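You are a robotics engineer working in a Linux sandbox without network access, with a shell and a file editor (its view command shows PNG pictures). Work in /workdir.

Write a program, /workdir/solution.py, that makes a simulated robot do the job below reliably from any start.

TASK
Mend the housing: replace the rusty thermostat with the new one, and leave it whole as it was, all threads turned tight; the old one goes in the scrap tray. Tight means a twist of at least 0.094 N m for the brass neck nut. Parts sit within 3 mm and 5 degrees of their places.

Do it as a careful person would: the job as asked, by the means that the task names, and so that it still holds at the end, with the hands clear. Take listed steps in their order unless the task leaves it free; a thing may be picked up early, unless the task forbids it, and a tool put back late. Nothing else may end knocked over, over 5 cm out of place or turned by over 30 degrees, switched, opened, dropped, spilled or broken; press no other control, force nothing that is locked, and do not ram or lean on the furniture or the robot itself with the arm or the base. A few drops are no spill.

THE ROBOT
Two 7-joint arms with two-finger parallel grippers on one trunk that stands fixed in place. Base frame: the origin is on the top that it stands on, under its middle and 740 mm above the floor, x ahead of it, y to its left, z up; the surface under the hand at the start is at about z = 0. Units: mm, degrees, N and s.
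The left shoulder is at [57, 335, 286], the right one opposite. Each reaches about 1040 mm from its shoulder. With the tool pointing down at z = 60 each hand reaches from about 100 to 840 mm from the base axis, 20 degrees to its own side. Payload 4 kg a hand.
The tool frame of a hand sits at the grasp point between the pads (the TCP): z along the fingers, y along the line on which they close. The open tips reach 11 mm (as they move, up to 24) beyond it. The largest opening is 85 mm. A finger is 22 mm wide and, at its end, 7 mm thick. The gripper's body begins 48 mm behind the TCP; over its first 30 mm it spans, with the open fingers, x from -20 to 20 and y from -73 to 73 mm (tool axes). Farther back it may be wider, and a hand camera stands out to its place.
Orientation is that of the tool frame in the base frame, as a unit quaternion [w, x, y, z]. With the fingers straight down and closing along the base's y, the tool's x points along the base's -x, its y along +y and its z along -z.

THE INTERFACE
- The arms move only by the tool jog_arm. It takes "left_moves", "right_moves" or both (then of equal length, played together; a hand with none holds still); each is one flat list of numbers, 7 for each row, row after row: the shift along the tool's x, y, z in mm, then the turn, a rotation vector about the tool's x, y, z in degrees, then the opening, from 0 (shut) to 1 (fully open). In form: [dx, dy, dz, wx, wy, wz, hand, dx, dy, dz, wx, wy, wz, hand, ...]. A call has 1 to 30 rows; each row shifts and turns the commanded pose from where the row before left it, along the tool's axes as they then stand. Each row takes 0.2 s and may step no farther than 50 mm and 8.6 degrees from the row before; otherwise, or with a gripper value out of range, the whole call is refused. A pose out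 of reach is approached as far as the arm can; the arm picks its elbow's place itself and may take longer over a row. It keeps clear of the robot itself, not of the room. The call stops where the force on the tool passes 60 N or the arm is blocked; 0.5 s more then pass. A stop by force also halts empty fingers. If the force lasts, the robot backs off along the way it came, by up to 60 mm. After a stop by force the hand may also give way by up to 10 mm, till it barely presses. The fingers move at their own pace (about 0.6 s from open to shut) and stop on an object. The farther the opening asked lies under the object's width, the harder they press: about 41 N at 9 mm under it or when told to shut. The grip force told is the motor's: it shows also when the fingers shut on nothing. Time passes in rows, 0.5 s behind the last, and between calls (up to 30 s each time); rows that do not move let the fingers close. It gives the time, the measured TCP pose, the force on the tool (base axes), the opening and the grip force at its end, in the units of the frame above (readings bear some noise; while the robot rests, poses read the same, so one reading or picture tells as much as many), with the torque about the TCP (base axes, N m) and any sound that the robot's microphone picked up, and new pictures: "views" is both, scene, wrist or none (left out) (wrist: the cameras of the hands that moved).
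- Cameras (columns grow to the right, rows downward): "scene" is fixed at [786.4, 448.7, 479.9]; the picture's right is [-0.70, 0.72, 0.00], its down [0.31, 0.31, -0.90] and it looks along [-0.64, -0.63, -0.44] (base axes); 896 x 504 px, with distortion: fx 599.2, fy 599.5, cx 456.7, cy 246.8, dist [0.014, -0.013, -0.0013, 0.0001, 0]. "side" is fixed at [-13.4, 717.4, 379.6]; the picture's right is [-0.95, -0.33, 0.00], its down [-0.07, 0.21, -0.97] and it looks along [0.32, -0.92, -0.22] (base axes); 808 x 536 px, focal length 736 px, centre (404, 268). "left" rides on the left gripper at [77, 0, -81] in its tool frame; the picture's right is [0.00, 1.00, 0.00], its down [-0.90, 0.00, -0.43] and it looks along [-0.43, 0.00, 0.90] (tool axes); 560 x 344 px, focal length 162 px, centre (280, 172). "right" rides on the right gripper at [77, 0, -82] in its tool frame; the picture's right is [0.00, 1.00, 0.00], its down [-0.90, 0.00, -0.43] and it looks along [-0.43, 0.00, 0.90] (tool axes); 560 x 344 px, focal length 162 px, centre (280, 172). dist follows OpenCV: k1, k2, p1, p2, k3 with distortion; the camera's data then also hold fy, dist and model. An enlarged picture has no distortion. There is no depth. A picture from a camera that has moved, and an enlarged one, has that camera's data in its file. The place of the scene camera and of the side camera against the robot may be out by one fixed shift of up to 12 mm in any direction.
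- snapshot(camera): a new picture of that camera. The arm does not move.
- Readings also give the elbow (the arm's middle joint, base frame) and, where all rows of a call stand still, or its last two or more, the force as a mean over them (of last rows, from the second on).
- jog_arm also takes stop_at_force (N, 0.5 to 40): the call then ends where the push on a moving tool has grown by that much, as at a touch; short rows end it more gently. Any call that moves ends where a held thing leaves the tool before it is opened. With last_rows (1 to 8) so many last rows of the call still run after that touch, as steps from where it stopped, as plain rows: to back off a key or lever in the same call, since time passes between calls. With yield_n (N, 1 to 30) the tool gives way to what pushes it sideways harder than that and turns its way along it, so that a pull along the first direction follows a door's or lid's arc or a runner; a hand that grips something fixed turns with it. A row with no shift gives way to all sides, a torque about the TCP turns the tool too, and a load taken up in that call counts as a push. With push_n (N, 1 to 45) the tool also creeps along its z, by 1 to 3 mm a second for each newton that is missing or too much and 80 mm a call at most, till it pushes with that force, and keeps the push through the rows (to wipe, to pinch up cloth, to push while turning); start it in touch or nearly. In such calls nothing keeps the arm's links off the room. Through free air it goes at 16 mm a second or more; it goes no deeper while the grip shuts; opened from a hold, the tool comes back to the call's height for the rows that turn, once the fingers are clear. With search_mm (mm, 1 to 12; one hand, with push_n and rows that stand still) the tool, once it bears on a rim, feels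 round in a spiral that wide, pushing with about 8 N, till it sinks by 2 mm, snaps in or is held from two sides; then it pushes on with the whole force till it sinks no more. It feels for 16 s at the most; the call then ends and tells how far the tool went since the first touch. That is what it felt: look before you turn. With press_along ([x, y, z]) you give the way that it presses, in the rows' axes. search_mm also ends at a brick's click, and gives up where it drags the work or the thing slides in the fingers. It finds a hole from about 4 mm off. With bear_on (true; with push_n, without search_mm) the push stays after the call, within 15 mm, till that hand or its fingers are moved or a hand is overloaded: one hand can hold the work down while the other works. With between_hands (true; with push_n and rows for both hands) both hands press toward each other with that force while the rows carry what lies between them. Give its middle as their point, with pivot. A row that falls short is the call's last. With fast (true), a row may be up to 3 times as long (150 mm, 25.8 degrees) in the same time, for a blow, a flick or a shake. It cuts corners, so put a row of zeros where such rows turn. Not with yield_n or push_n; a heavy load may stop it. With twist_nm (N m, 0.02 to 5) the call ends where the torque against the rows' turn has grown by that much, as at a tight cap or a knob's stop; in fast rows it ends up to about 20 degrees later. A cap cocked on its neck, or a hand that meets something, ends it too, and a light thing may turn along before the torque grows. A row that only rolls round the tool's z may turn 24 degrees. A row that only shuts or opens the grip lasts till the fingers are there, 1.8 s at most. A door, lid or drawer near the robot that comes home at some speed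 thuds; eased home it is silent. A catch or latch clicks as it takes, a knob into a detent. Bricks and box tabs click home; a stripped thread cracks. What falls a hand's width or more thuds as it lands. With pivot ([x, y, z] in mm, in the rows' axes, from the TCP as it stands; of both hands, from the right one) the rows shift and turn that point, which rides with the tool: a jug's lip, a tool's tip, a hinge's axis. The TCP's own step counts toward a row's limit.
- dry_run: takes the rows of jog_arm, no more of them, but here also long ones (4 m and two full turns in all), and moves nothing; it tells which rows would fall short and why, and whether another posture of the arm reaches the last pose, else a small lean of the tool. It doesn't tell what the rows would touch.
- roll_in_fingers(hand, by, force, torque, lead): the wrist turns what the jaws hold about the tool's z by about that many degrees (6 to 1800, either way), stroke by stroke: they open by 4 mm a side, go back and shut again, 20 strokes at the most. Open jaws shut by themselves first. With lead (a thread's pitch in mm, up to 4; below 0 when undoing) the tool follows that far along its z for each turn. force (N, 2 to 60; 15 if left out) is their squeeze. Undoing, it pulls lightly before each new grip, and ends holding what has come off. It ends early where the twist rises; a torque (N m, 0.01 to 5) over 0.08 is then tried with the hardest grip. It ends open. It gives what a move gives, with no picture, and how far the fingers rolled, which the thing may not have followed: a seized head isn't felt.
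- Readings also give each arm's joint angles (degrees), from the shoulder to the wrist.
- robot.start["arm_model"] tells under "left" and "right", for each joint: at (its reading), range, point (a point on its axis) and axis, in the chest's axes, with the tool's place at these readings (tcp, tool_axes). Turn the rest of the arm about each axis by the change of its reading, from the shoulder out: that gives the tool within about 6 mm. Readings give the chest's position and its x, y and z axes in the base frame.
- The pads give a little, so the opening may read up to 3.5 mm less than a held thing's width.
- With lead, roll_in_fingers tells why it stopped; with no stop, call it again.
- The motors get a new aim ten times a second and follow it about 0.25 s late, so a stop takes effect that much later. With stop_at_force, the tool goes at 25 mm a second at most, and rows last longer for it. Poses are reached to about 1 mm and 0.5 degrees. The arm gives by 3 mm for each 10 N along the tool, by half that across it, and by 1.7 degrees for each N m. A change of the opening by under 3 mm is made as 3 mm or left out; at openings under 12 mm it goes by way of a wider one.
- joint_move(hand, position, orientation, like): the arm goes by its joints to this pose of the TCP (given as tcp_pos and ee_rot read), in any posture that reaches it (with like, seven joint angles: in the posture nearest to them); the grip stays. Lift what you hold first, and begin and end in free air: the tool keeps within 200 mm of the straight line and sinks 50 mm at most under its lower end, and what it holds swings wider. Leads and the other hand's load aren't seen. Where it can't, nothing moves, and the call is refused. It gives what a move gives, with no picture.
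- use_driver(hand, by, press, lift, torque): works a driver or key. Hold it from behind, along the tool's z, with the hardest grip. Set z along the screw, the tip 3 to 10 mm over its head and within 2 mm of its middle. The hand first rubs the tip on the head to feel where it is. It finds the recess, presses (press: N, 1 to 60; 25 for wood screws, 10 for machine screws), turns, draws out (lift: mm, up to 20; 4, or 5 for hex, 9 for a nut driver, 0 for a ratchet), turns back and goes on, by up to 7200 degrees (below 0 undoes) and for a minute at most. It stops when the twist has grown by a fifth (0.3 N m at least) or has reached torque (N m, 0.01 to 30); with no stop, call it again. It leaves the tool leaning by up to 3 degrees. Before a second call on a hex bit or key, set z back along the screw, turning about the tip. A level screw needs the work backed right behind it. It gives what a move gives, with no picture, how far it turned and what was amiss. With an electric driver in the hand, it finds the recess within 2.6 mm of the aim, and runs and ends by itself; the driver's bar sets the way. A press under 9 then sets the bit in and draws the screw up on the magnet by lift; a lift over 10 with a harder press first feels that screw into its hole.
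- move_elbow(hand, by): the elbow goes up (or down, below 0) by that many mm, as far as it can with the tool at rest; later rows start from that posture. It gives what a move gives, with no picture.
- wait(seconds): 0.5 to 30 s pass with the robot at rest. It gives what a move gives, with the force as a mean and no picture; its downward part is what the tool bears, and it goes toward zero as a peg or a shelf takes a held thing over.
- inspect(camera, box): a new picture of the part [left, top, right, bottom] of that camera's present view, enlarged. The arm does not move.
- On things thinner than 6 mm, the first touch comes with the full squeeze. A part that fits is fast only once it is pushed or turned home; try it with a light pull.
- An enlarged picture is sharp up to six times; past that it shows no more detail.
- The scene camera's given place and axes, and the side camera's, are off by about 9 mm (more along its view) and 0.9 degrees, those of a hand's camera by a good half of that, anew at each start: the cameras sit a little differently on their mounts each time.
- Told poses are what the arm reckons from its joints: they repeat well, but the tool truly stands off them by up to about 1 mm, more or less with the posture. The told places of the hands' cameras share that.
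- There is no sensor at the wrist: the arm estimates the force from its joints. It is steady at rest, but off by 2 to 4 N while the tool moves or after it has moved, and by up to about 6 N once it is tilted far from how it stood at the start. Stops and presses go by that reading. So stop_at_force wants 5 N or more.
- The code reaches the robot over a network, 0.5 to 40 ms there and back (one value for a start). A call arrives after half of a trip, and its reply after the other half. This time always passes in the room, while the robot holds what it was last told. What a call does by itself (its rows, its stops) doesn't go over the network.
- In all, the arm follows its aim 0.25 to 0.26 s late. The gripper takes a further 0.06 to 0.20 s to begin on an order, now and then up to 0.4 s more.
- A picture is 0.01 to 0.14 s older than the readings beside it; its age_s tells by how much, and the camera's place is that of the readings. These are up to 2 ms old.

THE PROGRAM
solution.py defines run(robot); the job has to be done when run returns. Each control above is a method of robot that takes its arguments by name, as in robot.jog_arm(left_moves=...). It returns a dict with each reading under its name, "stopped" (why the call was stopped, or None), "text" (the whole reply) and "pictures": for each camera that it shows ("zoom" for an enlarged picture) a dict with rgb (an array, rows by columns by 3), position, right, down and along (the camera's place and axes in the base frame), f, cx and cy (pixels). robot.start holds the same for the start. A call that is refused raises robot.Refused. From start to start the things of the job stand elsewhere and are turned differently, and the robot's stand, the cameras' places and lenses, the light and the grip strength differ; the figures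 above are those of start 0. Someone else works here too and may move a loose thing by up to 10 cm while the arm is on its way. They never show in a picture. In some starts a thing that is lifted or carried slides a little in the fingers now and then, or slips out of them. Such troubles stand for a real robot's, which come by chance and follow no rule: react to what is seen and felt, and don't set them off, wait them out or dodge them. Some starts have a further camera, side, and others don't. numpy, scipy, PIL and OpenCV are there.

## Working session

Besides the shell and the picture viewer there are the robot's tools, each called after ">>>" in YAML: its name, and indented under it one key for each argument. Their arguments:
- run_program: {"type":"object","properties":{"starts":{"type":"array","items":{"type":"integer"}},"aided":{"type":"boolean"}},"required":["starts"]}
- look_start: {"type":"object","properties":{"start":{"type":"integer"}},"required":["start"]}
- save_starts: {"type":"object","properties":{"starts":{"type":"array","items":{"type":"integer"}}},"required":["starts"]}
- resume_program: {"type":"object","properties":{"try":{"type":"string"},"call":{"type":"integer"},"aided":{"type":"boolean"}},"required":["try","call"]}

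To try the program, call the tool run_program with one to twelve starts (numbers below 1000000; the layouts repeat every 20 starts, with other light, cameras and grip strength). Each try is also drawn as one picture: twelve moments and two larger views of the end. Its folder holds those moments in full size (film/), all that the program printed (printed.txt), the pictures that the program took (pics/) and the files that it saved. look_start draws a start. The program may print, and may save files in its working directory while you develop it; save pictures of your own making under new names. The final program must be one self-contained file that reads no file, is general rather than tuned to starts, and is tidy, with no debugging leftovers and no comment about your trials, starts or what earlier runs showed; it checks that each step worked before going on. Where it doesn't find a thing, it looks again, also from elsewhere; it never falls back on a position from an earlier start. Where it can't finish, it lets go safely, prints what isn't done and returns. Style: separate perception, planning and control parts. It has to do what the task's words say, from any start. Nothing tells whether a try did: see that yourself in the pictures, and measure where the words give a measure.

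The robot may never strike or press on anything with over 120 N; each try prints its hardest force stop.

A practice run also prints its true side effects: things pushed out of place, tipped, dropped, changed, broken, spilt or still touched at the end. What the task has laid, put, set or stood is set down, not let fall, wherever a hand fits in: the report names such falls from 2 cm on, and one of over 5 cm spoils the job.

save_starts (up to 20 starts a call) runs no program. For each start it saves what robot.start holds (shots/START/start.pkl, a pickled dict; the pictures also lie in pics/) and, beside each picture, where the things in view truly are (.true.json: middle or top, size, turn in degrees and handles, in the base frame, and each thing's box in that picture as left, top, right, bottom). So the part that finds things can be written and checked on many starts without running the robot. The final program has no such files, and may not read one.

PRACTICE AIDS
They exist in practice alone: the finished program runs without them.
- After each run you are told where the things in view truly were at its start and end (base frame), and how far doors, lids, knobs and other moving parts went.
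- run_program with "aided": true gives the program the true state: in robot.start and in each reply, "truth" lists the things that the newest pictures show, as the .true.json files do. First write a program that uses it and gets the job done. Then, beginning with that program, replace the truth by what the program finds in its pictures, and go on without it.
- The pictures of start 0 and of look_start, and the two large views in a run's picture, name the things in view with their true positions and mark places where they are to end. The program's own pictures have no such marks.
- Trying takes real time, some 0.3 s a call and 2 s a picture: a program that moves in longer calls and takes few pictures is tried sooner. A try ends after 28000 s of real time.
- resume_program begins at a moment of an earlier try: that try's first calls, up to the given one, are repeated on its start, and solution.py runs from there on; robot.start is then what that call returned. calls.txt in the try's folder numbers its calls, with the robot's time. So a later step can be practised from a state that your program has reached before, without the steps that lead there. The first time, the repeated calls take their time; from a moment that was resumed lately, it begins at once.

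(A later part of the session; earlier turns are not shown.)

```bash
cd /workdir && cat src/e_plan.py src/f_hand.py
```

```text
# ---------------------------------------------------------------- planning

OUTWARD = {"left": 1, "right": -1}
UPPER_ARM, FOREARM, WRIST = 421.0, 314.3, 309.5
UNREACHABLE = 1000.0    # costs from here up mean that a pose is out of reach
ROOM = 12.0             # kept between the hand and everything else
LOW_THINGS = 46.0       # nothing that the program has no model of stands higher
CRUISE = 400.0          # a height at which the hand is above everything
LEANS = (-35.0, 60.0)   # how far the tool may lean near the board, with its camera down and up


class Item:
    def __init__(self, name, thing):
        self.name, self.thing, self.pose = name, thing, None

    def __str__(self):
        return "the " + self.name

    @property
    def bulk(self):
        return self.pose @ self.thing.bulk


class Bench:
    """What is known of where things are."""

    def __init__(self):
        self.housing, self.tray = Item("housing", HOUSING), Item("scrap tray", TRAY)
        self.neck = Item("outlet neck", NECK)
        self.old, self.new = Item("rusty thermostat", OLD_THERMOSTAT), Item("new thermostat", NEW_THERMOSTAT)
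        self.nuts = [Item("first nut", NUT), Item("second nut", NUT)]
        self.items = [self.housing, self.tray, self.neck, self.old, self.new, *self.nuts]
        self.board, self.wood, self.clutter = None, USUAL_WOOD, None

    def furnish(self, housing):
        """Takes the board and the fitted parts to be where the housing's pose puts them."""
        self.housing.pose, self.board = housing, housing @ BOARD
        self.neck.pose, self.old.pose = housing.raised(NECK_SEAT), housing.raised(THERMOSTAT_SEAT)
        for nut, stud in zip(self.nuts, STUDS):
            nut.pose = self.on_stud(stud, NUT_SEAT)

    def others(self, *without):
        return [item for item in self.items if item.pose and item not in without]

    def on_housing(self, item):
        return bool(item.pose) and length((item.pose.p - self.housing.pose.p)[:2]) < 65 and item.pose.p[2] > 55

    def move_housing(self, pose):
        change = pose @ self.housing.pose.inverse()
        for item in filter(self.on_housing, self.items):
            item.pose = change @ item.pose
        self.housing.pose = pose

    def on_stud(self, stud, z, yaw=0.0):
        return Pose.level(self.housing.pose @ [stud, 0, z], yaw)

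    def stud_under(self, pose):
        """The stud that a nut in this pose sits on, if any."""
        for stud in STUDS:
            if length((pose.p - self.on_stud(stud, 0).p)[:2]) < 2.5 and pose.p[2] < THREAD_START + 1.5:
                return stud
        return None

    def free_seats(self, item):
        """The places on the housing that an item could be in."""
        if item in self.nuts:
            taken = [self.stud_under(nut.pose) for nut in self.nuts if nut.pose and nut is not item]
            return [self.on_stud(stud, z) for stud in STUDS if stud not in taken for z in (THREAD_START, NUT_SEAT)]
        if item is self.neck:
            return [self.housing.pose.raised(NECK_SEAT + rise) for rise in (0, 20)]
        if item in (self.old, self.new) and not self.on_housing(self.neck):
            return [self.housing.pose.raised(THERMOSTAT_SEAT)]
        return []

    def lookalikes(self, item):
        """The bulk of whatever else has an item's colour."""
        if item is self.neck:
            return [self.housing.bulk[HOUSING.bulk[:, 2] > 30], self.board @ LEAFLET]
        twins = [other.pose @ (1.3 * other.thing.bulk) for other in self.others(item)
                 if other.thing.tint == item.thing.tint]
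        return twins + [self.board @ fixture for fixture in FIXTURES if item in self.nuts]

    def vetted(self, item, pose):
        """A pose that was found for an item; None if it is that of something else with the same outline."""
        places = [other.pose.p for other in self.others(item, self.housing, self.tray)]
        if item is self.neck:
            places.append(self.housing.pose @ [0, 0, NECK_SEAT - NECK.foot])
        return pose if pose and all(length(pose.p - place) > 6 for place in places) else None

    def obstacles(self, *without):
        """Points on everything that stands up from the table."""
        clouds = [item.bulk for item in self.others(*without)]
        if self.board:
            clouds += [self.board @ cloud for cloud in (LEAFLET, *FIXTURES)]
        return np.vstack([np.zeros((0, 3)), *clouds])

    def skyline(self, *without):
        """How high the things stand that may not be where they were last seen."""
        if self.board and not all(item.pose for item in self.items):
            return 185.0
        loose = [item for item in self.others(self.housing, *without) if not self.on_housing(item)]
        return max([LOW_THINGS] + [item.bulk[:, 2].max() for item in loose])

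    def ground(self, view, pixel, rise):
        """The point of whatever lies under something that shows at a pixel, rise above it."""
        flange_top = NECK_SEAT if self.on_housing(self.neck) else NECK_SEAT - NECK.foot
        surfaces = [(self.housing.pose, 62, 12, flange_top), (self.housing.pose, 36, 28, flange_top),
                    (self.housing.pose, 100, 70, PLATE_TOP), (self.tray.pose, 62, 52, BOARD_TOP + 4),
                    (self.board, 310, 150, BOARD_TOP)]
        for frame, half_x, half_y, z in surfaces:
            point = view.on_level(pixel, z + rise) - [0, 0, rise]
            if frame and (abs(frame.inverse() @ point)[:2] < [half_x, half_y]).all():
                return point
        return view.on_level(pixel, rise) - [0, 0, rise]


def cheapest(options):
    return min(options, key=lambda option: option[0])


def shoulder(side):
    return np.array([57, 335 * OUTWARD[side], 286.0])


def wrist(side, pose):
    """The way from the shoulder to the wrist."""
    return pose @ [0, 0, -WRIST] - shoulder(side)


def posture(side, pose):
    """The joint angles for a pose, with the elbow straight over the way to the wrist."""
    way, mirror = wrist(side, pose), OUTWARD[side]
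    bend = np.arccos(np.clip((way @ way - UPPER_ARM ** 2 - FOREARM ** 2) / (2 * UPPER_ARM * FOREARM), -1, 1))
    stoop = bearing([way[2], length(way[:2])]) - bearing([UPPER_ARM + FOREARM * np.cos(bend), FOREARM * np.sin(bend)])
    forearm = rotation([0, 0, bearing(way)]) @ rotation([0, stoop + np.degrees(bend), 0])
    rest = forearm.T @ pose.R @ rotation([0, 0, 180])
    twist = wrap(bearing(rest[:, 2]), 0, 180)
    rest = rotation([0, 0, -twist]) @ rest
    return [-mirror * bearing(way), stoop, 0.0, float(np.degrees(bend)), mirror * twist,
            bearing(rest[::-2, 2]), mirror * bearing(rest[1, 1::-1])]


def easy_yaw(side, point):
    """The tool's heading at which the wrist is in the middle of its roll."""
    return bearing(point - shoulder(side)) + 180


def roll(side, pose):
    return wrap(pose.yaw - easy_yaw(side, pose.p))


def strain(side, pose):
    """How awkward a pose is for an arm: 0 when easy, UNREACHABLE or more when out of reach."""
    way, joints = wrist(side, pose), posture(side, pose)
    from_other_shoulder = length((way + shoulder(side) * [0, 2, 0])[:2])
    margins = np.array([(718 - length(way)) / 50, (length(way[:2]) - 245) / 50, (from_other_shoulder - 200) / 30,
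                        (143 - joints[3]) / 10, (110 - abs(joints[5])) / 15, (171 - abs(joints[6])) / 66])
    return UNREACHABLE * (1 - margins.min()) if margins.min() < 0 else 10 * (np.maximum(1 - margins, 0) ** 2).sum()


def within_reach(side, pose, slack=0.0):
    """The pose, drawn in toward the shoulder or pushed out from it as far as the arm needs."""
    way = wrist(side, pose)
    radius = np.clip(length(way[:2]), 235 + slack, np.sqrt((724 - slack) ** 2 - way[2] ** 2))
    return pose.moved(np.r_[way[:2] * (radius / length(way[:2]) - 1), 0])


def hand_boxes(gap, load=None):
    """Corners of boxes, in the tool's frame, that cover the hand and the points of its load."""
    tip, half = tip_reach(gap), gap / 2
    boxes = [([-22, -62 - gap / 8, -80], [22, 62 + gap / 8, -48]), ([-50, -45, -330], [45, 45, -78]),
             ([40, -28, -150], [102, 28, -70]), ([-20, -half - 30, -48], [20, half + 30, tip - 34]),
             ([-14, -half - 16, -48], [14, half + 16, tip - 8]), ([-11, -half - 8, -48], [11, half + 8, tip])]
    if load is not None:
        boxes.append((load.min(0), load.max(0)))
    return np.array(boxes, float)


def lowest(pose, boxes):
    return pose.p[2] + (boxes * pose.R[2]).min(1).sum(1).min()


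def clearance(pose, boxes, cloud):
    """The least distance from the boxes to the cloud; below 0 where they overlap."""
    points = (pose.inverse() @ cloud)[:, None]
    beyond = np.maximum(boxes[:, 0] - points, points - boxes[:, 1])
    return (np.linalg.norm(np.maximum(beyond, 0), axis=-1) + np.minimum(beyond.max(-1), 0)).min(initial=1000)


def hardship(side, pose, boxes, cloud):
    """What speaks against a pose: an awkward arm, and lack of room."""
    room = min(clearance(pose, boxes, cloud), lowest(pose, boxes[:3]) - BOARD_TOP)
    return strain(side, pose) + min(60 * max(1 - room / ROOM, 0) ** 2 + 30 * max(1 - room, 0), UNREACHABLE / 2)


def line(start, goal, stride, turn=8.0):
    """Poses along the straight way to a goal."""
    step = start.step_to(goal)
    count = int(max(np.ceil(length(step[:3]) / stride), np.ceil(length(step[3:]) / turn), 1))
    return [start.nudged(step * (i + 1) / count) for i in range(count)]


def sweep(side, start, goal, stride):
    """Poses along an arc round the shoulder, which keeps the arm within its reach and its roll."""
    def terms(pose):
        away = pose.p - shoulder(side)
        lean = pointing_down(pose.p, pose.yaw).step_to(pose)[3:]
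        return np.r_[length(away[:2]), bearing(away), pose.p[2], easy_yaw(side, pose.p) + roll(side, pose), lean]

    first, change = terms(start), terms(goal) - terms(start)
    way = length([change[0], (first[0] + max(change[0], 0)) * np.radians(change[1]), change[2]])
    count = int(max(np.ceil(way / stride), np.ceil((abs(change[3]) + 1.5 * length(change[4:])) / 8), 1))
    poses = []
    for i in range(count + 1):
        radius, angle, z, yaw, *lean = first + change * i / count
        poses.append(pointing_down(Pose.level([*shoulder(side)[:2], z], angle) @ [radius, 0, 0], yaw) @ Pose.turn(lean))
    return poses


def route(side, start, goal, boxes, cloud, skyline, stride):
    """Up, across at the least height that clears everything, and down again."""
    height = max(max(pose.p[2], skyline + ROOM + pose.p[2] - lowest(pose, boxes)) for pose in (start, goal))
    while True:
        across = sweep(side, start.raised(height - start.p[2]), goal.raised(height - goal.p[2]), stride)
        if height > CRUISE or min(clearance(pose, boxes, cloud) for pose in across) > ROOM - 2:
            break
        height += 8
    marks = [within_reach(side, pose) for pose in line(start, across[0], stride) + across
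             + line(across[-1], goal, stride / 2)[:-1]] + [goal]
    return [pose for here, there in zip([start] + marks, marks) for pose in line(here, there, 48, 8.2)]


def lean_to_right(held):
    """The tool's lean, camera up, at which a thing that it holds stands upright; 0 for one held by its ends."""
    return bearing([-held.R[2, 2], held.R[0, 2]]) if abs(held.R[1, 2]) < 0.7 else 0.0


def is_askew(thing, held):
    """Whether a thing is held too far from its plain hold to be fitted."""
    plain = [hold.step_to(held.inverse()) for hold in thing.holds()]
    return not any(length(step[:3]) < 9 and length(step[3:]) < 8 for step in plain)


def grips(thing, pose):
    """Each way to grip a thing: its drawback, the tool's pose and the width.

    Beside the plain holds there are leaning ones at its waist, for a thing that lies on its side or in a corner.
    """
    ways = [(0.0, pose @ hold, thing.width) for hold in thing.holds() if pose.tilt < 20]
    headings = [tool.yaw for _, tool, _ in ways] or [bearing(pose.R[:, 2]) + turn
                                                     for turn in range(0, 360, 90 if thing is NUT else 180)]
    height, width = thing.waist
    room = thing.foot + height - 1.2
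    for heading, lean in itertools.product(headings, (0, 15, -15, 30, -30, 42, -42)):
        tool = pointing_down(pose @ [0, 0, height], heading) @ Pose.turn([0, lean, 0])
        held = tool.inverse() @ pose
        righting = lean_to_right(held)
        aside = max(11 - room, 0) * np.sign(righting or lean)
        corner = (11 - aside * np.sign(lean)) * abs(np.sin(np.radians(lean)))
        depth = min((room - corner) / np.cos(np.radians(lean)), 6)
        if depth > 2.5:
            drawback = 40 + abs(righting - np.clip(righting, *LEANS)) + 70 * abs(held.R[1, 2]) + abs(lean) / 4
            ways.append((drawback, tool.nudged([aside, 0, depth - tip_reach(width), 0, 0, 0]), width))
    return ways


def set_on(spot, thing, held, boxes):
    """The pose in which to set a held thing on a spot: upright, or as nearly so as the tool can lean."""
    righted = pointing_down(spot.p, 0) @ Pose.turn([0, np.clip(lean_to_right(held), *LEANS), 0]) @ held
    pose = Pose.level(spot.p, spot.yaw - righted.yaw) @ Pose(R=righted.R)
    underside = min((pose @ thing.bulk)[:, 2].min(), lowest(pose @ held.inverse(), boxes[:6]))
    return pose.raised(spot.p[2] - thing.foot - underside)


def stroke_middle(side, housing, stud):
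    """The tool's heading at mid-stroke on a nut: the fingers close square to the way to the spout."""
    inward = housing.yaw + bearing(MOUTH.p - [stud, 0, 0])
    place = housing @ [stud, 0, NUT_SEAT + NUT.grip]
    return min((inward, inward + 180), key=lambda yaw: (yaw != inward) + max(
        strain(side, pointing_down(place, yaw + end)) for end in (-40, 40)))


def free_spots(bench, item, start):
    """Poses on bare board for an item, with what speaks against each; the best come first."""
    thing, board = item.thing, bench.board
    edge = board @ along(rectangle(298, 150, 0), 300)[0]
    taken = cKDTree(np.vstack([bench.clutter, edge, *[other.bulk for other in bench.others(item)]])[:, :2])
    places = board @ box(span(270, 15), span(120, 15), [BOARD_TOP + thing.foot])
    places = places[(abs(bench.housing.pose.inverse() @ places)[:, :2] > [100, 70]).any(1)]
    spots = []
    for turn in range(0, thing.period, 30 if thing is NUT else 90):
        ground = np.vstack([thing.bulk, [0, 0, 0]]) @ rotation([0, 0, board.yaw + turn]).T
        room = taken.query((places[:, None] + ground)[..., :2])[0].min(1)
        costs = np.maximum(30 - room, 0) + 0.08 * np.linalg.norm((places - start)[:, :2], axis=1)
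        if bench.new.pose and thing is NECK:
            costs += 0.3 * np.maximum(150 - np.linalg.norm((places - bench.new.pose.p)[:, :2], axis=1), 0)
        spots += [(cost, Pose.level(place, board.yaw + turn)) for cost, place in zip(costs[room > 6], places[room > 6])]
    return sorted(spots, key=lambda spot: spot[0])
# ---------------------------------------------------------------- control

OPEN, SHUT = 85.0, 0.0


class Mishap(Exception):
    """A step went wrong."""


class Hand:
    """One arm with its gripper and camera.  pose is what it measures, aim what it was told."""

    def __init__(self, robot, side):
        self.robot, self.side = robot, side
        self.mount = CAMERA
        self.note(robot.start)
        self.aim, self.opening = self.pose, min(self.gap, OPEN)

    def note(self, reply):
        w, x, y, z = reply[self.side + "_ee_rot"]
        self.pose = Pose(reply[self.side + "_tcp_pos"], Rotation.from_quat([x, y, z, w]).as_matrix())
        self.gap = reply[self.side + "_finger_gap"]
        self.twist = reply[self.side + "_torque"][2]
        self.joints = reply[self.side + "_joint angles"]
        self.stopped = reply["stopped"]

    def play(self, rows, **options):
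        """Runs through rows of a pose and an opening; False if the arm was stopped on the way."""
        for first in range(0, len(rows), 30):
            numbers = []
            for pose, self.opening in rows[first:first + 30]:
                step = np.round(self.aim.step_to(pose), 1)
                self.aim = self.aim.nudged(step)
                numbers += [*step.tolist(), self.opening / OPEN]
            self.note(self.robot.jog_arm(**{self.side + "_moves": numbers}, **options))
            if self.stopped:
                self.aim = self.pose
                return False
        return True

    def work(self, rows):
        """Plays rows that must run to their end."""
        if not self.play(rows):
            raise Mishap(self.stopped.split(";")[0])
        miss = self.aim.step_to(self.pose)
        if length(miss[:3]) > 8 or length(miss[3:]) > 6:
            self.aim = self.pose
            raise Mishap(f"the {self.side} hand did not get where it was sent")

    def fly(self, poses, opening=None):
        """Moves through free air, where the measured pose can correct the aim's drift."""
        self.work([(pose, self.opening if opening is None else opening) for pose in poses])
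        self.aim = self.aim.nudged(0.4 * self.aim.step_to(self.pose))

    def creep(self, goal, force, stride=3.0):
        """Goes straight toward a goal until it touches something; returns how far short it ended."""
        start = self.aim
        if self.play([(pose, self.opening) for pose in line(start, goal, stride)], stop_at_force=force):
            return 0.0
        way = goal.p - start.p
        short = (goal.p - self.pose.p) @ way / max(length(way), 1e-6)
        self.aim = goal.moved(-short * way / max(length(way), 1e-6))
        return short

    def jaws(self, opening):
        self.work([(self.aim, opening)])

    def rise(self, height):
        self.work([(pose, self.opening) for pose in line(self.aim, self.aim.raised(height), 10)])

    def feel_for_hole(self):
        """Presses lightly and spirals until what it holds sinks in."""
        self.play([(self.aim, self.opening)] * 3, push_n=8, search_mm=4)
        self.aim = self.pose

    def lift_elbow(self):
        """Undoes the sideways swing that the elbow gathers as the wrist rolls."""
        if abs(self.joints[2]) > 22:
            self.note(self.robot.move_elbow(hand=self.side, by=200))

    def is_twisted(self):
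        """Whether the arm has strayed far from its plain posture, or its wrist has flipped over."""
        strayed = np.abs(np.subtract(self.joints, posture(self.side, self.pose)))
        return strayed[:3].max() > 55 or strayed[4] > 100

    def unwind(self, pose):
        """Goes to a pose in the arm's plain posture."""
        x, y, z, w = Rotation.from_matrix(pose.R).as_quat().tolist()
        self.note(self.robot.joint_move(hand=self.side, position=pose.p.tolist(), orientation=[w, x, y, z],
                                        like=posture(self.side, pose)))
        self.aim = self.pose

    def look(self, point=None, radius=0.0):
        """A view from the hand's camera: all of it, or enlarged round a point."""
        if point is None:
            picture = self.robot.snapshot(camera=self.side)["pictures"][self.side]
        else:
            full = self.robot.start["pictures"][self.side]
            size = np.array(full["rgb"].shape[1::-1])
            seen = (self.pose @ self.mount).inverse() @ point
            depth = max(seen[2], 30.0)
            half = size / size[1] * np.clip(full["f"] * radius * length(seen) / depth ** 2, size[1] / 12, size[1] / 2)
            middle = np.clip([full["cx"], full["cy"]] + full["f"] * seen[:2] / depth, half, size - half)
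            corners = np.round([*(middle - half), *(middle + half)]).astype(int).tolist()
            picture = self.robot.inspect(camera=self.side, box=corners)["pictures"]["zoom"]
        return View(picture, self.pose, self.mount, self.gap)


class Spanner:
    """A hand that turns a nut in strokes of one flat; way is 1 to undo it and -1 to do it up."""

    def __init__(self, hand, place, yaw, middle):
        self.hand, self.place, self.yaw, self.middle = hand, np.array(place, float), yaw, middle

    def turn(self, by, opening=SHUT, stride=20):
        """Rows that turn about the nut, and follow its thread while they grip it."""
        count, rows = int(np.ceil(abs(by) / stride - 1e-6)), []
        for _ in range(count):
            self.yaw += by / count
            self.place[2] += PITCH * by / count / 360 if opening == SHUT else 0
            rows.append((pointing_down(self.place, self.yaw), opening))
        return rows

    def regrip(self, way, stride=20):
        here = pointing_down(self.place, self.yaw)
        back = self.turn(-60 * way, NUT.opening - 2, stride)
        return [(here, NUT.opening - 2), *back, (back[-1][0], SHUT)]

    def finish_stroke(self, way):
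        rest = self.middle + 30 * way - self.yaw
        if abs(rest) > 0.5:
            self.hand.work(self.turn(rest))

    def strokes(self, way, count):
        for done in range(0, count, 3):
            self.hand.work([row for _ in range(min(count - done, 3)) for row in self.regrip(way) + self.turn(60 * way)])
            if abs(self.hand.gap - NUT.width) > 0.8:
                raise Mishap("the nut does not follow the fingers")

    def comes_away(self):
        """Pulls lightly; if the nut holds on, the hand goes back."""
        hand = self.hand
        here, height = hand.aim, hand.pose.p[2]
        hand.work([(here.raised(4), SHUT)])
        if hand.pose.p[2] - height > 2.2:
            return True
        hand.work([(here, SHUT)])
        return False

    def turn_home(self, wedge):
        """Turns on in small steps until the nut's twist has wedged the jaws open by that much."""
        narrowest = min(self.hand.gap, NUT.width + 0.4)
        for _ in range(160):
            if self.yaw < self.middle - 29:
                self.hand.work(self.regrip(-1, 6))
            self.hand.work(self.turn(-6, stride=6))
            narrowest = min(narrowest, self.hand.gap)
            if self.hand.gap > narrowest + wedge:
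                return
        raise Mishap("the nut does not get tight")

    def holding_twist(self):
        """The twist that the nut withstands: what short turns take with the jaws shut, less with them open."""
        means = []
        for opening in (SHUT, NUT.opening):
            self.hand.jaws(opening)
            twists = []
            for _ in range(8):
                self.hand.work(self.turn(6, opening, 6) + self.turn(-6, opening, 6))
                twists.append(self.hand.twist)
            means.append(np.mean(twists))
        return means[0] - means[1]
```

```bash
cd /workdir && cat src/a_geometry.py src/b_things.py
```

```text
"""Mend the water housing: swap the rusty thermostat for the new one.

Millimetres, degrees and newtons throughout.  The parts are: geometry, what is
known about the things, perception, planning, control, and the job itself.
"""
import itertools

import cv2
import numpy as np
from scipy.spatial import ConvexHull, cKDTree
from scipy.spatial.transform import Rotation

# ---------------------------------------------------------------- geometry


def rotation(vector):
    return Rotation.from_rotvec(np.array(vector, float), degrees=True).as_matrix()


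def wrap(angle, middle=0.0, period=360.0):
    """The equivalent of an angle that lies nearest to middle."""
    return (angle - middle + period / 2) % period - period / 2 + middle


def bearing(vector):
    return float(np.degrees(np.arctan2(vector[1], vector[0])))


def length(vector):
    return float(np.linalg.norm(vector))


class Pose:
    """A place and an orientation; @ chains poses and carries points."""

    def __init__(self, p=(0, 0, 0), R=np.eye(3)):
        self.p, self.R = np.array(p, float), np.array(R, float)

    @classmethod
    def level(cls, p, yaw=0.0):
        return cls(p, rotation([0, 0, yaw]))

    @classmethod
    def turn(cls, vector):
        return cls(R=rotation(vector))

    def __matmul__(self, other):
        if isinstance(other, Pose):
            return Pose(self.p + self.R @ other.p, self.R @ other.R)
        return self.p + np.asarray(other, float) @ self.R.T

    def inverse(self):
        return Pose(-self.p @ self.R, self.R.T)

    def nudged(self, step):
        """Shifted along and turned about its own axes."""
        return self @ Pose(step[:3], rotation(step[3:]))

    def step_to(self, other):
        """The step that nudges this pose into the other."""
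        rest = self.inverse() @ other
        return np.r_[rest.p, Rotation.from_matrix(rest.R).as_rotvec(degrees=True)]

    def moved(self, shift):
        return Pose(self.p + shift, self.R)

    def raised(self, rise):
        return self.moved([0, 0, rise])

    @property
    def yaw(self):
        """Heading, read off the y axis, so that a tool pointing down has one too."""
        return wrap(bearing(self.R[:, 1]) - 90)

    @property
    def tilt(self):
        return float(np.degrees(np.arccos(np.clip(self.R[2, 2], -1, 1))))


def pointing_down(p, yaw):
    return Pose.level(p, yaw) @ Pose.turn([0, 180, 0])


def span(half, step):
    count = int(np.ceil(half / step))
    return np.arange(-count, count + 1) * step


def circle(radius, z, centre=(0, 0), count=32, start=0.0, sweep=360.0):
    angles = np.radians(start + sweep * (np.arange(count) + 0.5) / count)
    return np.c_[centre[0] + radius * np.cos(angles), centre[1] + radius * np.sin(angles),
                 np.full(count, float(z))]


def rectangle(half_x, half_y, z, centre=(0, 0)):
    return np.array([[centre[0] + sx * half_x, centre[1] + sy * half_y, z]
                     for sx, sy in ((-1, -1), (1, -1), (1, 1), (-1, 1))], float)


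def box(xs, ys, zs):
    return np.array(list(itertools.product(xs, ys, zs)), float)
# ---------------------------------------------------------------- the things

# Colour cues: weights on log red, green and blue that give more inside an edge than outside.
ANY = (0, 0, 0)
LIGHT = (1 / 3, 1 / 3, 1 / 3)
DARK = (-1 / 3, -1 / 3, -1 / 3)
BLUE = (-0.5, 0, 0.5)
RED = (0.6, -0.6, 0)
BRASS = (0, 0.6, -0.6)
BRASS_TINT = ((-0.12, 0.4), (0.2, 3))

CAMERA = Pose([77, 0, -81.8], rotation([0, -25.46, 0]) @ rotation([0, 0, 90]))
CHECK_GAP = 25.5

# Measures in the housing's frame: its origin is on the table, the studs lie along x, the spout leans to y.
BOARD_TOP, PLATE_TOP = 12.0, 23.0
BOARD = Pose([0, 73, 0])
STUDS = (55, -55)
THERMOSTAT_SEAT, NECK_SEAT = 59.5, 75.0
NUT_SEAT, THREAD_START, PITCH = 81.5, 89.0, 1.25
TIGHT = 0.094


def along(corners, count, closed=True):
    """Evenly spaced points of a polygon, and its direction at each."""
    corners = np.vstack([corners, corners[:1]]) if closed else np.asarray(corners, float)
    sides = np.diff(corners, axis=0)
    lengths = np.linalg.norm(sides, axis=1) + 1e-9
    ends = np.cumsum(lengths)
    at = (np.arange(count) + 0.5) / count * ends[-1]
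    side = np.searchsorted(ends, at)
    ways = sides[side] / lengths[side, None]
    return corners[side + 1] - ways * (ends[side] - at)[:, None], ways


class Rim:
    """The edge of a face, anticlockwise seen from the side that it faces."""

    def __init__(self, corners, cue, count, facing=(0, 0, 1), closed=True):
        self.points, self.ways = along(corners, count, closed)
        self.cue, self.facing = cue, np.array(facing, float)

    def sample(self, eye):
        sight = eye - self.points
        shown = sight @ self.facing > 0.15 * np.linalg.norm(sight, axis=1)
        return self.points[shown], self.ways[shown]


class Solid:
    """A convex part.  Its outline depends on where it is seen from, and it hides what lies behind it."""

    def __init__(self, corners, cue, count):
        self.corners, self.cue, self.count = np.vstack(corners), cue, count
        self.planes = np.unique(ConvexHull(self.corners).equations.round(2), axis=0)

    def sample(self, eye):
        sight = self.corners - eye
        ahead = sight.mean(0) / length(sight.mean(0))
        side = np.cross(ahead, np.eye(3)[np.argmin(abs(ahead))])
        side /= length(side)
        flat = sight @ np.c_[side, np.cross(side, ahead)] / np.maximum(sight @ ahead, 1.0)[:, None]
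        order = cv2.convexHull(1000 * flat.astype(np.float32), returnPoints=False)[:, 0]
        return along(self.corners[order], self.count)

    def hides(self, points, eye):
        outside = points @ self.planes[:, :3].T + self.planes[:, 3] + 0.9
        rate = (eye - points) @ self.planes[:, :3].T + 1e-9
        crossing = -outside / rate
        return np.where(rate < 0, crossing, 0).max(1) < np.where(rate > 0, crossing, 1).min(1)


def rims(corners, cue, count):
    """The edges of a face and of its mirror image below the origin."""
    return [Rim(corners, cue, count), Rim(corners * [1, -1, -1], cue, count, (0, 0, -1))]


def rounded(half_x, half_y, radius, z):
    return np.vstack([circle(radius, z, corner[:2], 6, 180 + 90 * i, 90)
                      for i, corner in enumerate(rectangle(half_x - radius, half_y - radius, z))])


def tip_reach(gap):
    """How far the finger tips stand beyond the grasp point."""
    return 24.5 - 13.5 * (gap / 85) ** 2


def finger_solids(gap):
    """Boxes in the tool's frame that cover what the hand's own camera sees of the hand."""
    tip, half = tip_reach(gap), gap / 2
    solids = [box((-21, 21), (-73, 73), (-78, -46))]
    for side in (-1, 1):
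        solids.append(box((-11.5, 11.5), (side * (half - 0.2), side * (half + 8.5)), (tip - 40, tip + 0.8)))
        solids.append(box((-14, 14), (side * (half + 4), side * (half + 17)), (tip - 45, tip - 7)))
        solids.append(np.vstack([box((-20, 20), (side * half, side * (half + 28)), [tip - 36]),
                                 box((-20, 20), (side * 5, side * 75), [-60])]))
    return solids


class Thing:
    """A kind of thing: how it looks, the room that it takes, and how it is held.

    tint bounds its log(red / green) and log(green / blue) against those of the board,
    and it counts as seen when the share sure of its edges shows.
    Its origin stands foot above what it rests on.  It is gripped across its own x,
    with the grasp point grip above its origin, and is width wide there.
    Its waist, a height and a width, can be gripped from any side.
    lies are the ways in which it comes to rest: each a tilt, and the sides that may be down.
    """

    def __init__(self, edges, bulk=(), tint=None, sure=0.6, size=0, period=360,
                 foot=0, grip=0, width=0, waist=None, lies=()):
        self.edges, self.tint, self.sure, self.size, self.period = edges, tint, sure, size, period
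        self.solids = [edge for edge in edges if isinstance(edge, Solid)]
        self.bulk = np.vstack([np.zeros((0, 3)), *bulk])
        self.foot, self.grip, self.width, self.waist = foot, grip, width, waist
        self.spare = 10 + size / 15
        self.opening = width + self.spare
        self.lies = [Pose.turn([0, tilt, 0]) @ Pose.turn([0, 0, -side]) for tilt, sides in lies for side in sides]

    def holds(self):
        """The poses of the tool, in the thing's frame, in which it can be gripped."""
        return [pointing_down([0, 0, self.grip], 90 + turn) for turn in range(0, 360, min(self.period, 180))]


def flange(z):
    points = np.vstack([circle(37, z, count=48)] + [circle(12, z, (x, 0), 24) for x in STUDS])
    return points[cv2.convexHull(points[:, :2].astype(np.float32), returnPoints=False)[:, 0]]


def bridge_edges():
    """The two legs that carry a thermostat's bridge, and the arch that they make with it."""
    legs = [Rim([[k * x, k * y, z] for x, y, z in line], ANY, 8, (0, 0.93 * k, 0.38), False)
            for k in (1, -1) for line in ([(6, 9, 22.1), (6, 14.8, 7.9)], [(-6, 14.8, 7.9), (-6, 9, 22.1)])]
    arch = [(14.8, 7.9), (9, 22.1), (-9, 22.1), (-14.8, 7.9)]
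    return legs + [Rim([[6 * k, k * y, z] for y, z in arch], ANY, 30, (k, 0, -0.4), False) for k in (1, -1)]


def finger_edges(side):
    """The face of one finger that its camera sees, at an opening of CHECK_GAP."""
    lines = [((14.4, 17), (14.4, -13.4), LIGHT, 14), ((15.4, -13.4), (18.4, -13.4), ANY, 6),
             ((19.4, -13.4), (19.4, 10), LIGHT, 12), ((18.9, 20.4), (13.9, 20.4), ANY, 8),
             ((22.4, 12), (19.9, 12), DARK, 5), ((24.9, -5), (24.9, 6), DARK, 6)]
    return [Rim([[11, side * y, z] for y, z in (a, b)][::side], cue, count, (1, 0, 0), False)
            for a, b, cue, count in lines]


def thermostat(tint):
    return Thing([Solid([circle(26.9, 2.6), circle(26.9, 4.6)], ANY, 60), Rim(circle(23.8, 4.8), LIGHT, 50),
                  Rim(circle(17, 4.8), ANY, 24), Rim(rectangle(6, 9, 22.1), ANY, 40),
                  Rim(circle(1.9, 22.6), ANY, 14), *bridge_edges(),
                  Solid([rectangle(4.5, 14.5, z) for z in (3.5, -19.5)] + [circle(12.2, -19.5, count=16)], ANY, 30),
                  Rim(circle(23.8, 2.4)[::-1], LIGHT, 50, (0, 0, -1)), Rim(circle(6, -23)[::-1], ANY, 20, (0, 0, -1))],
                 [circle(27, 4, count=16), circle(12, -23, count=8), rectangle(6, 9, 23)],
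                 tint, size=54, period=180, foot=23, grip=35.5, width=12.2, waist=(3.6, 53),
                 lies=[(0, [0]), (30, (0, 90)), (62, range(0, 180, 30)), (90, (0, 90)), (136, range(0, 180, 45)),
                       (180, [0])])


# What stands on and behind the board, in the board's frame: a block, two rails and the leaflet.
FIXTURES = [box(span(24, 8) - 200, span(24, 8) + 77, [BOARD_TOP, 42]),
            *[box([x - 9, x + 9], span(140, 10), [BOARD_TOP, 32]) for x in (-301, 301)]]
LEAFLET = np.vstack([box(span(320, 16), [163 + 0.4 * z], [z]) for z in range(0, 280, 12)])

FINGERS = Thing(finger_edges(1) + finger_edges(-1))
HOUSING = Thing([Solid([rounded(100, 70, 8.5, z) for z in (BOARD_TOP, PLATE_TOP)], BLUE, 200),
                 Rim(rectangle(55.05, 7.1, 24.4, (0, -57.9)), LIGHT, 60)],
                [along(rectangle(100, 70, PLATE_TOP), 90)[0], rectangle(88, 58, 29), along(rectangle(46, 40, 34), 32)[0],
                 along(flange(65), 48)[0], circle(20, 65, count=8), box(STUDS, [0], [75, 85]),
                 box([-85, -78, -70], [-10, 0, 10], [52])],
                tint=((-1, -0.13), (-1.5, -0.32)), size=200, foot=-BOARD_TOP)
TRAY = Thing([Solid([rectangle(64.8, 54.6, z) for z in (0, 28)], RED, 120),
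              Rim(rectangle(61.8, 51.6, 28), ANY, 60)],
             [along(rectangle(63, 53, 28), 48)[0]], tint=((0.22, 2), (-1, -0.12)), size=130, period=180)
NUT = Thing([Solid([circle(7.5, z, count=6) for z in (-5.3, 5.3)]
                     + [circle(6.26, z, count=18) for z in (-6.55, 6.55)], BRASS, 60),
             *rims(circle(6.26, 6.55), ANY, 30), *rims(circle(4.24, 6.55), DARK, 30)],
            [circle(7.5, z, count=6) for z in (-6.5, 6.5)],
            tint=BRASS_TINT, sure=0.68, size=16, period=60, foot=6.5, grip=19.5, width=12.8, waist=(0, 14),
            lies=[(0, [0]), (90, [0])])
MOUTH = Pose([0, 25.2, 63.9], rotation([-35.2, 0, 0]))
NECK = Thing([Rim(flange(-0.8), ANY, 100), Solid([flange(-0.8), flange(-9.2)], ANY, 60),
              *[Rim(circle(4.5, 0, (x, 0)), DARK, 16) for x in STUDS],
              Solid([circle(r, z, count=20) for r, z in ((24.9, 0), (24.9, 19.5), (22.2, 27), (17, 33))], ANY, 40),
              Solid([MOUTH @ circle(16.9, z, count=20) for z in (-3.5, -42)], ANY, 40),
              Solid([MOUTH @ circle(r, z, count=20) for r, z in ((16.5, 0), (18.4, -3.2), (18.4, -6))], ANY, 44),
              Rim(MOUTH @ circle(13.6, 0), DARK, 30, MOUTH.R[:, 2])],
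             [along(flange(z), 36)[0] for z in (0, -10)] + [circle(25, 24, count=16)]
             + [MOUTH @ circle(18, z, count=16) for z in (-2, -20)],
             tint=((-0.3, -0.04), (-0.5, -0.17)), size=134, foot=10, grip=33, width=48.3, waist=(16, 48.3),
             lies=[(0, [0]), (18, range(0, 360, 90)), *[(tilt, range(50, 131, 20)) for tilt in (88, 103)],
                   *[(tilt, range(-130, -49, 20)) for tilt in (106, 120)]])
NEW_THERMOSTAT = thermostat(BRASS_TINT)
OLD_THERMOSTAT = thermostat(((0.11, 0.28), (-0.17, 0.05)))
```

```bash
cd /workdir && cat src/c_engine.py src/d_find.py
```

```text
# ---------------------------------------------------------------- perception

USUAL_WOOD = np.array([0.13, 0.26])


class View:
    """A picture from a hand's camera, with the pose that it was taken from."""

    def __init__(self, picture, tool, mount, gap):
        self.rgb = cv2.GaussianBlur(picture["rgb"].astype(np.float32), (0, 0), 0.7)
        self.log = np.log(self.rgb + 8)
        self.f = picture["f"]
        self.centre = np.array([picture["cx"], picture["cy"]]) - 0.5
        self.tool, self.camera = tool, tool @ mount
        self.clear = np.ones(self.rgb.shape[:2], np.uint8)
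        for solid in finger_solids(gap):
            self.hide(tool @ solid)

    def hide(self, solid):
        """Notes that a convex solid covers part of the picture."""
        corners = np.round(self.project(solid)).astype(np.int32)
        cv2.fillConvexPoly(self.clear, cv2.convexHull(corners), 0)

    def project(self, points):
        seen = self.camera.inverse() @ points
        return self.centre + self.f * seen[..., :2] / np.maximum(seen[..., 2:], 1.0)

    def rays(self, pixels):
        flat = (np.asarray(pixels, float) - self.centre) / self.f
        return np.concatenate([flat, np.ones_like(flat[..., :1])], -1) @ self.camera.R.T

    def on_level(self, pixels, z):
        rays = self.rays(pixels)
        return self.camera.p + rays * (z - self.camera.p[2]) / np.minimum(rays[..., 2:], -0.05)

    @staticmethod
    def read(image, pixels, smooth=cv2.INTER_LINEAR):
        pixels = pixels.astype(np.float32)
        return cv2.remap(image, pixels[..., 0], pixels[..., 1], smooth)

    def shows(self, pixels):
        """Which pixels lie in the picture and are not covered by the fingers."""
        size = np.array(self.clear.shape[::-1])
        within = ((pixels > 4) & (pixels < size - 5)).all(-1)
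        return within & (self.read(self.clear, pixels, cv2.INTER_NEAREST) > 0)


class Trace:
    """The edges that a thing in a given pose should show in one view."""

    def __init__(self, thing, pose, view):
        self.view = view
        eye = pose.inverse() @ view.camera.p
        parts = [(*edge.sample(eye), edge.cue) for edge in thing.edges]
        points = np.vstack([points for points, _, _ in parts])
        bare = np.ones(len(points), bool)
        for solid in thing.solids:
            bare &= ~solid.hides(points, eye)
        self.points = points[bare]
        self.cues = np.vstack([np.tile(cue, (len(points), 1)) for points, _, cue in parts])[bare]
        ahead = self.points + 0.1 * np.vstack([ways for _, ways, _ in parts])[bare]
        self.pixels = view.project(pose @ self.points)
        along = view.project(pose @ ahead) - self.pixels
        along /= np.linalg.norm(along, axis=1, keepdims=True) + 1e-9
        self.outward = np.c_[-along[:, 1], along[:, 0]]
        self.scale = view.f / max((view.camera.inverse() @ pose.p)[2], 30.0)
        self.visible = view.shows(self.pixels[None])[0]

    def contrast(self, change, axis):
        """How far a change of log colour across each edge point is the expected one."""
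        cues = np.expand_dims(self.cues, axis)
        either = np.linalg.norm(change, axis=-1) / np.sqrt(3)
        return np.where(cues.any(-1), np.maximum((change * cues).sum(-1), 0), either)

    def agreement(self, pose, shifts, grain, blurred):
        """A rough score for each of many shifts of the pose."""
        view = self.view
        pixels = view.project((pose @ self.points)[None] + shifts[:, None])
        across = self.outward * max(0.7 * grain * self.scale, 1.0)
        change = view.read(blurred, pixels - across) - view.read(blurred, pixels + across)
        found = self.contrast(change, 0)
        shown = view.shows(pixels - across) & view.shows(pixels + across)
        return (shown * found / (found + 0.2)).sum(1) / np.maximum(shown.sum(1), 0.4 * len(self.points))

    def seek(self, reach):
        """For each edge point, how far outward the nearest fitting edge lies, and a weight."""
        reach = max(reach * self.scale, 2.0)
        offsets = np.arange(-np.ceil(reach) - 2, np.ceil(reach) + 2.1, 0.5)
        pixels = self.pixels[:, None] + self.outward[:, None] * offsets[:, None]
        colour = self.view.read(self.view.rgb, pixels)
        slope = np.linalg.norm(colour[:, 2:] - colour[:, :-2], axis=-1)
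        before, here, after = slope[:, 1:-3], slope[:, 2:-2], slope[:, 3:-1]
        log = np.log(colour + 8)
        found = self.contrast(log[:, :-6] - log[:, 6:], 1)
        shown = self.view.shows(pixels)
        found *= (here >= before) & (here >= after) & (here > 2.0) & shown[:, :-6] & shown[:, 6:]
        offsets = offsets[3:-3]
        rows = np.arange(len(found))
        best = np.argmax(found / (found + 0.15) * (1 - 0.5 * (offsets / (reach + 1)) ** 2), axis=1)
        a, b, c = before[rows, best], here[rows, best], after[rows, best]
        exact = offsets[best] + np.clip(0.25 * (a - c) / np.minimum(a - 2 * b + c, -1e-6), -0.3, 0.3)
        return exact, self.visible * np.clip(found[rows, best] / 0.08 - 0.3, 0, 1)


def fit(thing, pose, views, spread, reaches):
    """Draws a pose onto the thing's edges; spread says how far each freedom may go.

    Returns the pose, and the share of its visible edges that the pictures bear out.
    """
    spread = np.maximum(np.array(spread, float), 1e-4)
    start, x = pose, np.zeros(6)
    for reach in reaches:
        misses, weights, slopes = [], [], []
        for view in views:
            trace = Trace(thing, pose, view)
            found, weight = trace.seek(reach)
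            shifted = [view.project(start.nudged(x + 0.01 * unit) @ trace.points) for unit in np.eye(6)]
            slopes.append(((shifted - trace.pixels) * trace.outward).sum(-1).T / 0.01 / trace.scale)
            misses.append(found / trace.scale)
            weights.append(weight)
        miss, weight, slope = np.concatenate(misses), np.concatenate(weights), np.vstack(slopes)
        step, fine = np.zeros(6), max(0.6 / trace.scale, 0.15, reach / 8)
        for width in np.geomspace(max(reach / 1.5, fine), fine, 8):
            trust = weight / (1 + ((miss - slope @ step) / width) ** 2) ** 2 / (3 * width) ** 2
            step = np.linalg.solve(slope.T @ (slope * trust[:, None]) + np.diag(spread ** -2),
                                   slope.T @ (trust * miss) - x / spread ** 2)
        x = x + step
        pose = start.nudged(x)
    return pose, support(thing, pose, views)


def support(thing, pose, views):
    hits = shown = whole = 0
    for view in views:
        trace = Trace(thing, pose, view)
        near = max(0.35, 1.0 / trace.scale)
        found, weight = trace.seek(near)
        hits += (weight * np.exp(-(found / trace.scale / near) ** 4)).sum()
        shown += trace.visible.sum()
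        whole += len(found)
    return hits / max(shown, 0.35 * whole, 1)


def match(thing, guesses, shifts, grain, views, spread, tries=5):
    """Tries each guess at each shift, fits the likeliest and returns the best fit."""
    blurred, ranked = {}, []
    for guess in guesses:
        scores = 0
        for view in views:
            trace = Trace(thing, guess, view)
            if view not in blurred:
                blurred[view] = cv2.GaussianBlur(view.log, (0, 0), max(0.35 * grain * trace.scale, 0.5))
            scores = scores + trace.agreement(guess, shifts, grain, blurred[view])
        ranked.append((scores.max(), guess.moved(shifts[scores.argmax()])))
    ranked.sort(key=lambda entry: -entry[0])
    reaches = [*np.geomspace(1.5 * grain, 0.5, 6), 0.4]
    return max((fit(thing, pose, views, spread, reaches) for _, pose in ranked[:tries]),
               key=lambda result: result[1])


def calibrate(sightings, fingers=None):
    """The camera's mount, the housing's pose and the error left in each view.

    Each sighting is a view and the pose fitted in it alone: of the housing, or of the fingers.
    """
    plate, pads = rectangle(70, 50, PLATE_TOP), box([11], [0], [-12, 18])
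    first = Pose.level([*sightings[0][1].p[:2], 0], sightings[0][1].yaw)
    spread = np.array([6, 6, 8, 1, 1, 1, 50, 50, 10.0])

    def solved(x):
        return CAMERA.nudged(x[:6]), first.nudged([x[6], x[7], 0, 0, 0, x[8]])

    def miss(view, pose, due_pose, marks, mount):
        seen = view.camera.inverse() @ pose @ marks
        due = (view.tool @ mount).inverse() @ due_pose @ marks
        return (due[:, :2] - seen[:, :2] * due[:, 2:] / seen[:, 2:]).ravel()

    def misses(x):
        mount, housing = solved(x)
        parts = [miss(view, pose, housing, plate, mount) for view, pose in sightings]
        if fingers:
            parts.append(4 * miss(*fingers, fingers[0].tool, pads, mount))
        return np.concatenate(parts + [0.5 * x / spread])

    x = np.zeros(9)
    for _ in range(5):
        now = misses(x)
        slope = np.array([misses(x + 0.01 * unit) - now for unit in np.eye(9)]).T / 0.01
        x -= np.linalg.lstsq(slope, now, rcond=None)[0]
    errors = np.sqrt((misses(x)[:8 * len(sightings)].reshape(-1, 8) ** 2).mean(1))
    return (*solved(x), errors)


def recognise(thing, guess, views, loose, turn=180, rise=2.0, tilt=4.0, doubt=0.0):
    """The thing's pose, if it shows within loose mm and turn degrees of the guess; else None."""
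    finest = max(thing.size / 60, 0.7)
    best = fit(thing, guess, views, [2, 2, rise, tilt, tilt, 3], [3, 2, 1.4, 1, 0.7, 0.5, 0.4])
    for reach, grain in ((loose, max(loose / 7, finest)), (finest, finest)):
        turns = span(min(turn, thing.period / 2), min(np.degrees(5 * grain / thing.size), 12))
        guesses = [guess @ Pose.level((0, 0, 0), angle) for angle in turns]
        shifts = box(span(reach, grain), span(reach, grain), [0])
        found = match(thing, guesses, shifts, grain, views, [2 * grain, 2 * grain, rise, tilt, tilt, 10])
        best = found if found[1] > best[1] + 0.02 else best
        guess = best[0]
    return best[0] if best[1] > thing.sure + doubt else None


def recognise_fallen(thing, ground, views, loose):
    """The pose of a thing that lies, any way up, within loose mm of a point on the ground; else None."""
    guesses = []
    for lie in thing.lies:
        bulk = lie @ thing.bulk
        lie = lie.moved(-np.r_[bulk.mean(0)[:2], bulk[:, 2].min()])
        guesses += [Pose.level(ground, yaw) @ lie for yaw in range(0, 360, 12)]
    grain = loose / 7
    shifts = box(span(loose, grain), span(loose, grain), [0])
    spread, middle = [8, 8, 8, 12, 12, 12], Pose([0, 0, thing.waist[0]])
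    best = match(thing, guesses, shifts, grain, views, spread, tries=30)
    shifts = box(*[span(grain, grain / 2)] * 3)
    spins = [Pose.turn([flip, 0, 0]) @ Pose.turn([0, 0, spin]) for flip in (0, 180) for spin in range(0, 180, 15)]
    nudges = [[Pose.turn(turn) for turn in box(*[span(angle, angle)] * 3)] for angle in (16, 10, 6)]
    for turns in (nudges[0], spins[:12], spins[12:], *nudges[1:]):
        guesses = [best[0] @ middle @ turn @ middle.inverse() for turn in turns]
        best = max(best, match(thing, guesses, shifts, grain / 2, views, spread, tries=8), key=lambda found: found[1])
    return best[0] if best[1] > thing.sure - 0.08 else None


def recognise_on_stud(seat, view):
    """The pose of a nut anywhere on the thread above its seat; else None."""
    guesses = [seat @ Pose.level((0, 0, 0), angle) for angle in span(30, 10)]
    shifts = box(span(1.4, 0.7), span(1.4, 0.7), np.arange(0, THREAD_START - NUT_SEAT + 1, 0.7))
    pose, _ = match(NUT, guesses, shifts, 0.7, [view], [1, 1, 2, 1, 1, 10])
    upright = Pose.level([*seat.p[:2], pose.p[2]], pose.yaw)
    pose, quality = fit(NUT, upright, [view], [0.4, 0.4, 2, 0.5, 0.5, 3], [2, 1.4, 1, 0.7, 0.5, 0.4])
    return pose if quality > 0.6 else None


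def recognise_fingers(view):
    """The tool's pose as the look of its own fingers tells it; else None."""
    view.clear[:] = 1
    shifts = box([0], span(3, 0.5), span(4, 0.5)) @ view.tool.R.T
    pose, quality = match(FINGERS, [view.tool], shifts, 0.5, [view], [1, 1, 1, 0.5, 0.5, 0.5])
    return pose if quality > 0.75 else None


def recognise_held(thing, held, view):
    """The pose of a thing in the tool's frame: as last known, unless the view speaks against that."""
    guess = view.tool @ held
    pose, quality = fit(thing, guess, [view], [0.6, 1.5, 0.4, 1, 0.5, 1], [2, 1.4, 1, 0.7, 0.5, 0.4])
    guesses = [guess @ Pose.turn([pitch, 0, 0]) for pitch in span(18, 6)]
    shifts = box([0], span(8, 1), span(8, 1)) @ guess.R.T
    slid, slid_quality = match(thing, guesses, shifts, 1.0, [view], [0.6, 2, 2, 6, 0.5, 2], tries=7)
    if slid_quality > quality + 0.06:
        pose, quality = slid, slid_quality
    return view.tool.inverse() @ pose if quality > thing.sure - 0.13 else None


class Chart:
    """A view redrawn as if from straight above, on the level and along the axes of a frame."""

    STEP = 2.0

    def __init__(self, view, frame, half_x, half_y, enlargements=()):
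        xs, ys = span(half_x, self.STEP), span(half_y, self.STEP)
        self.points = (frame @ box(xs, ys, [0])).reshape(len(xs), len(ys), 3)
        self.pixels = view.project(self.points)
        self.shown = view.shows(self.pixels)
        self.log = view.read(view.log, self.pixels)
        for sharp in enlargements:
            pixels = sharp.project(self.points)
            self.log = np.where(sharp.shows(pixels)[..., None], sharp.read(sharp.log, pixels), self.log)
        self.tint = self.log[..., :2] - self.log[..., 1:]

    def blurred(self, image, width):
        return cv2.GaussianBlur(image.astype(np.float32), (0, 0), width / self.STEP)

    def patches(self, thing, wood):
        """The pixels at which something of the thing's colour and size shows, likeliest first."""
        low, high = np.transpose(thing.tint) + wood
        mask = self.shown & ((self.tint > low) & (self.tint < high)).all(-1)
        score = self.blurred(mask, thing.size / 3) - self.blurred(mask, thing.size / 1.3)
        around = np.ones([int(thing.size / 2 / self.STEP) * 2 + 1] * 2, np.uint8)
        peaks = (score == cv2.dilate(score, around)) & (score > 0.04) & self.shown
        return self.pixels[peaks][np.argsort(-score[peaks])]

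    def commonest_tint(self):
        return np.median(self.tint[self.shown], axis=0)

    def clutter(self, wood):
        """The points that are not seen to be bare wood."""
        tinted = (abs(self.tint - wood) > [0.1, 0.16]).any(-1)
        brightness = self.log.mean(-1)
        edged = abs(brightness - self.blurred(brightness, 5)) > 0.12
        return self.points[self.blurred(tinted | edged | ~self.shown, 2) > 0.5]
```

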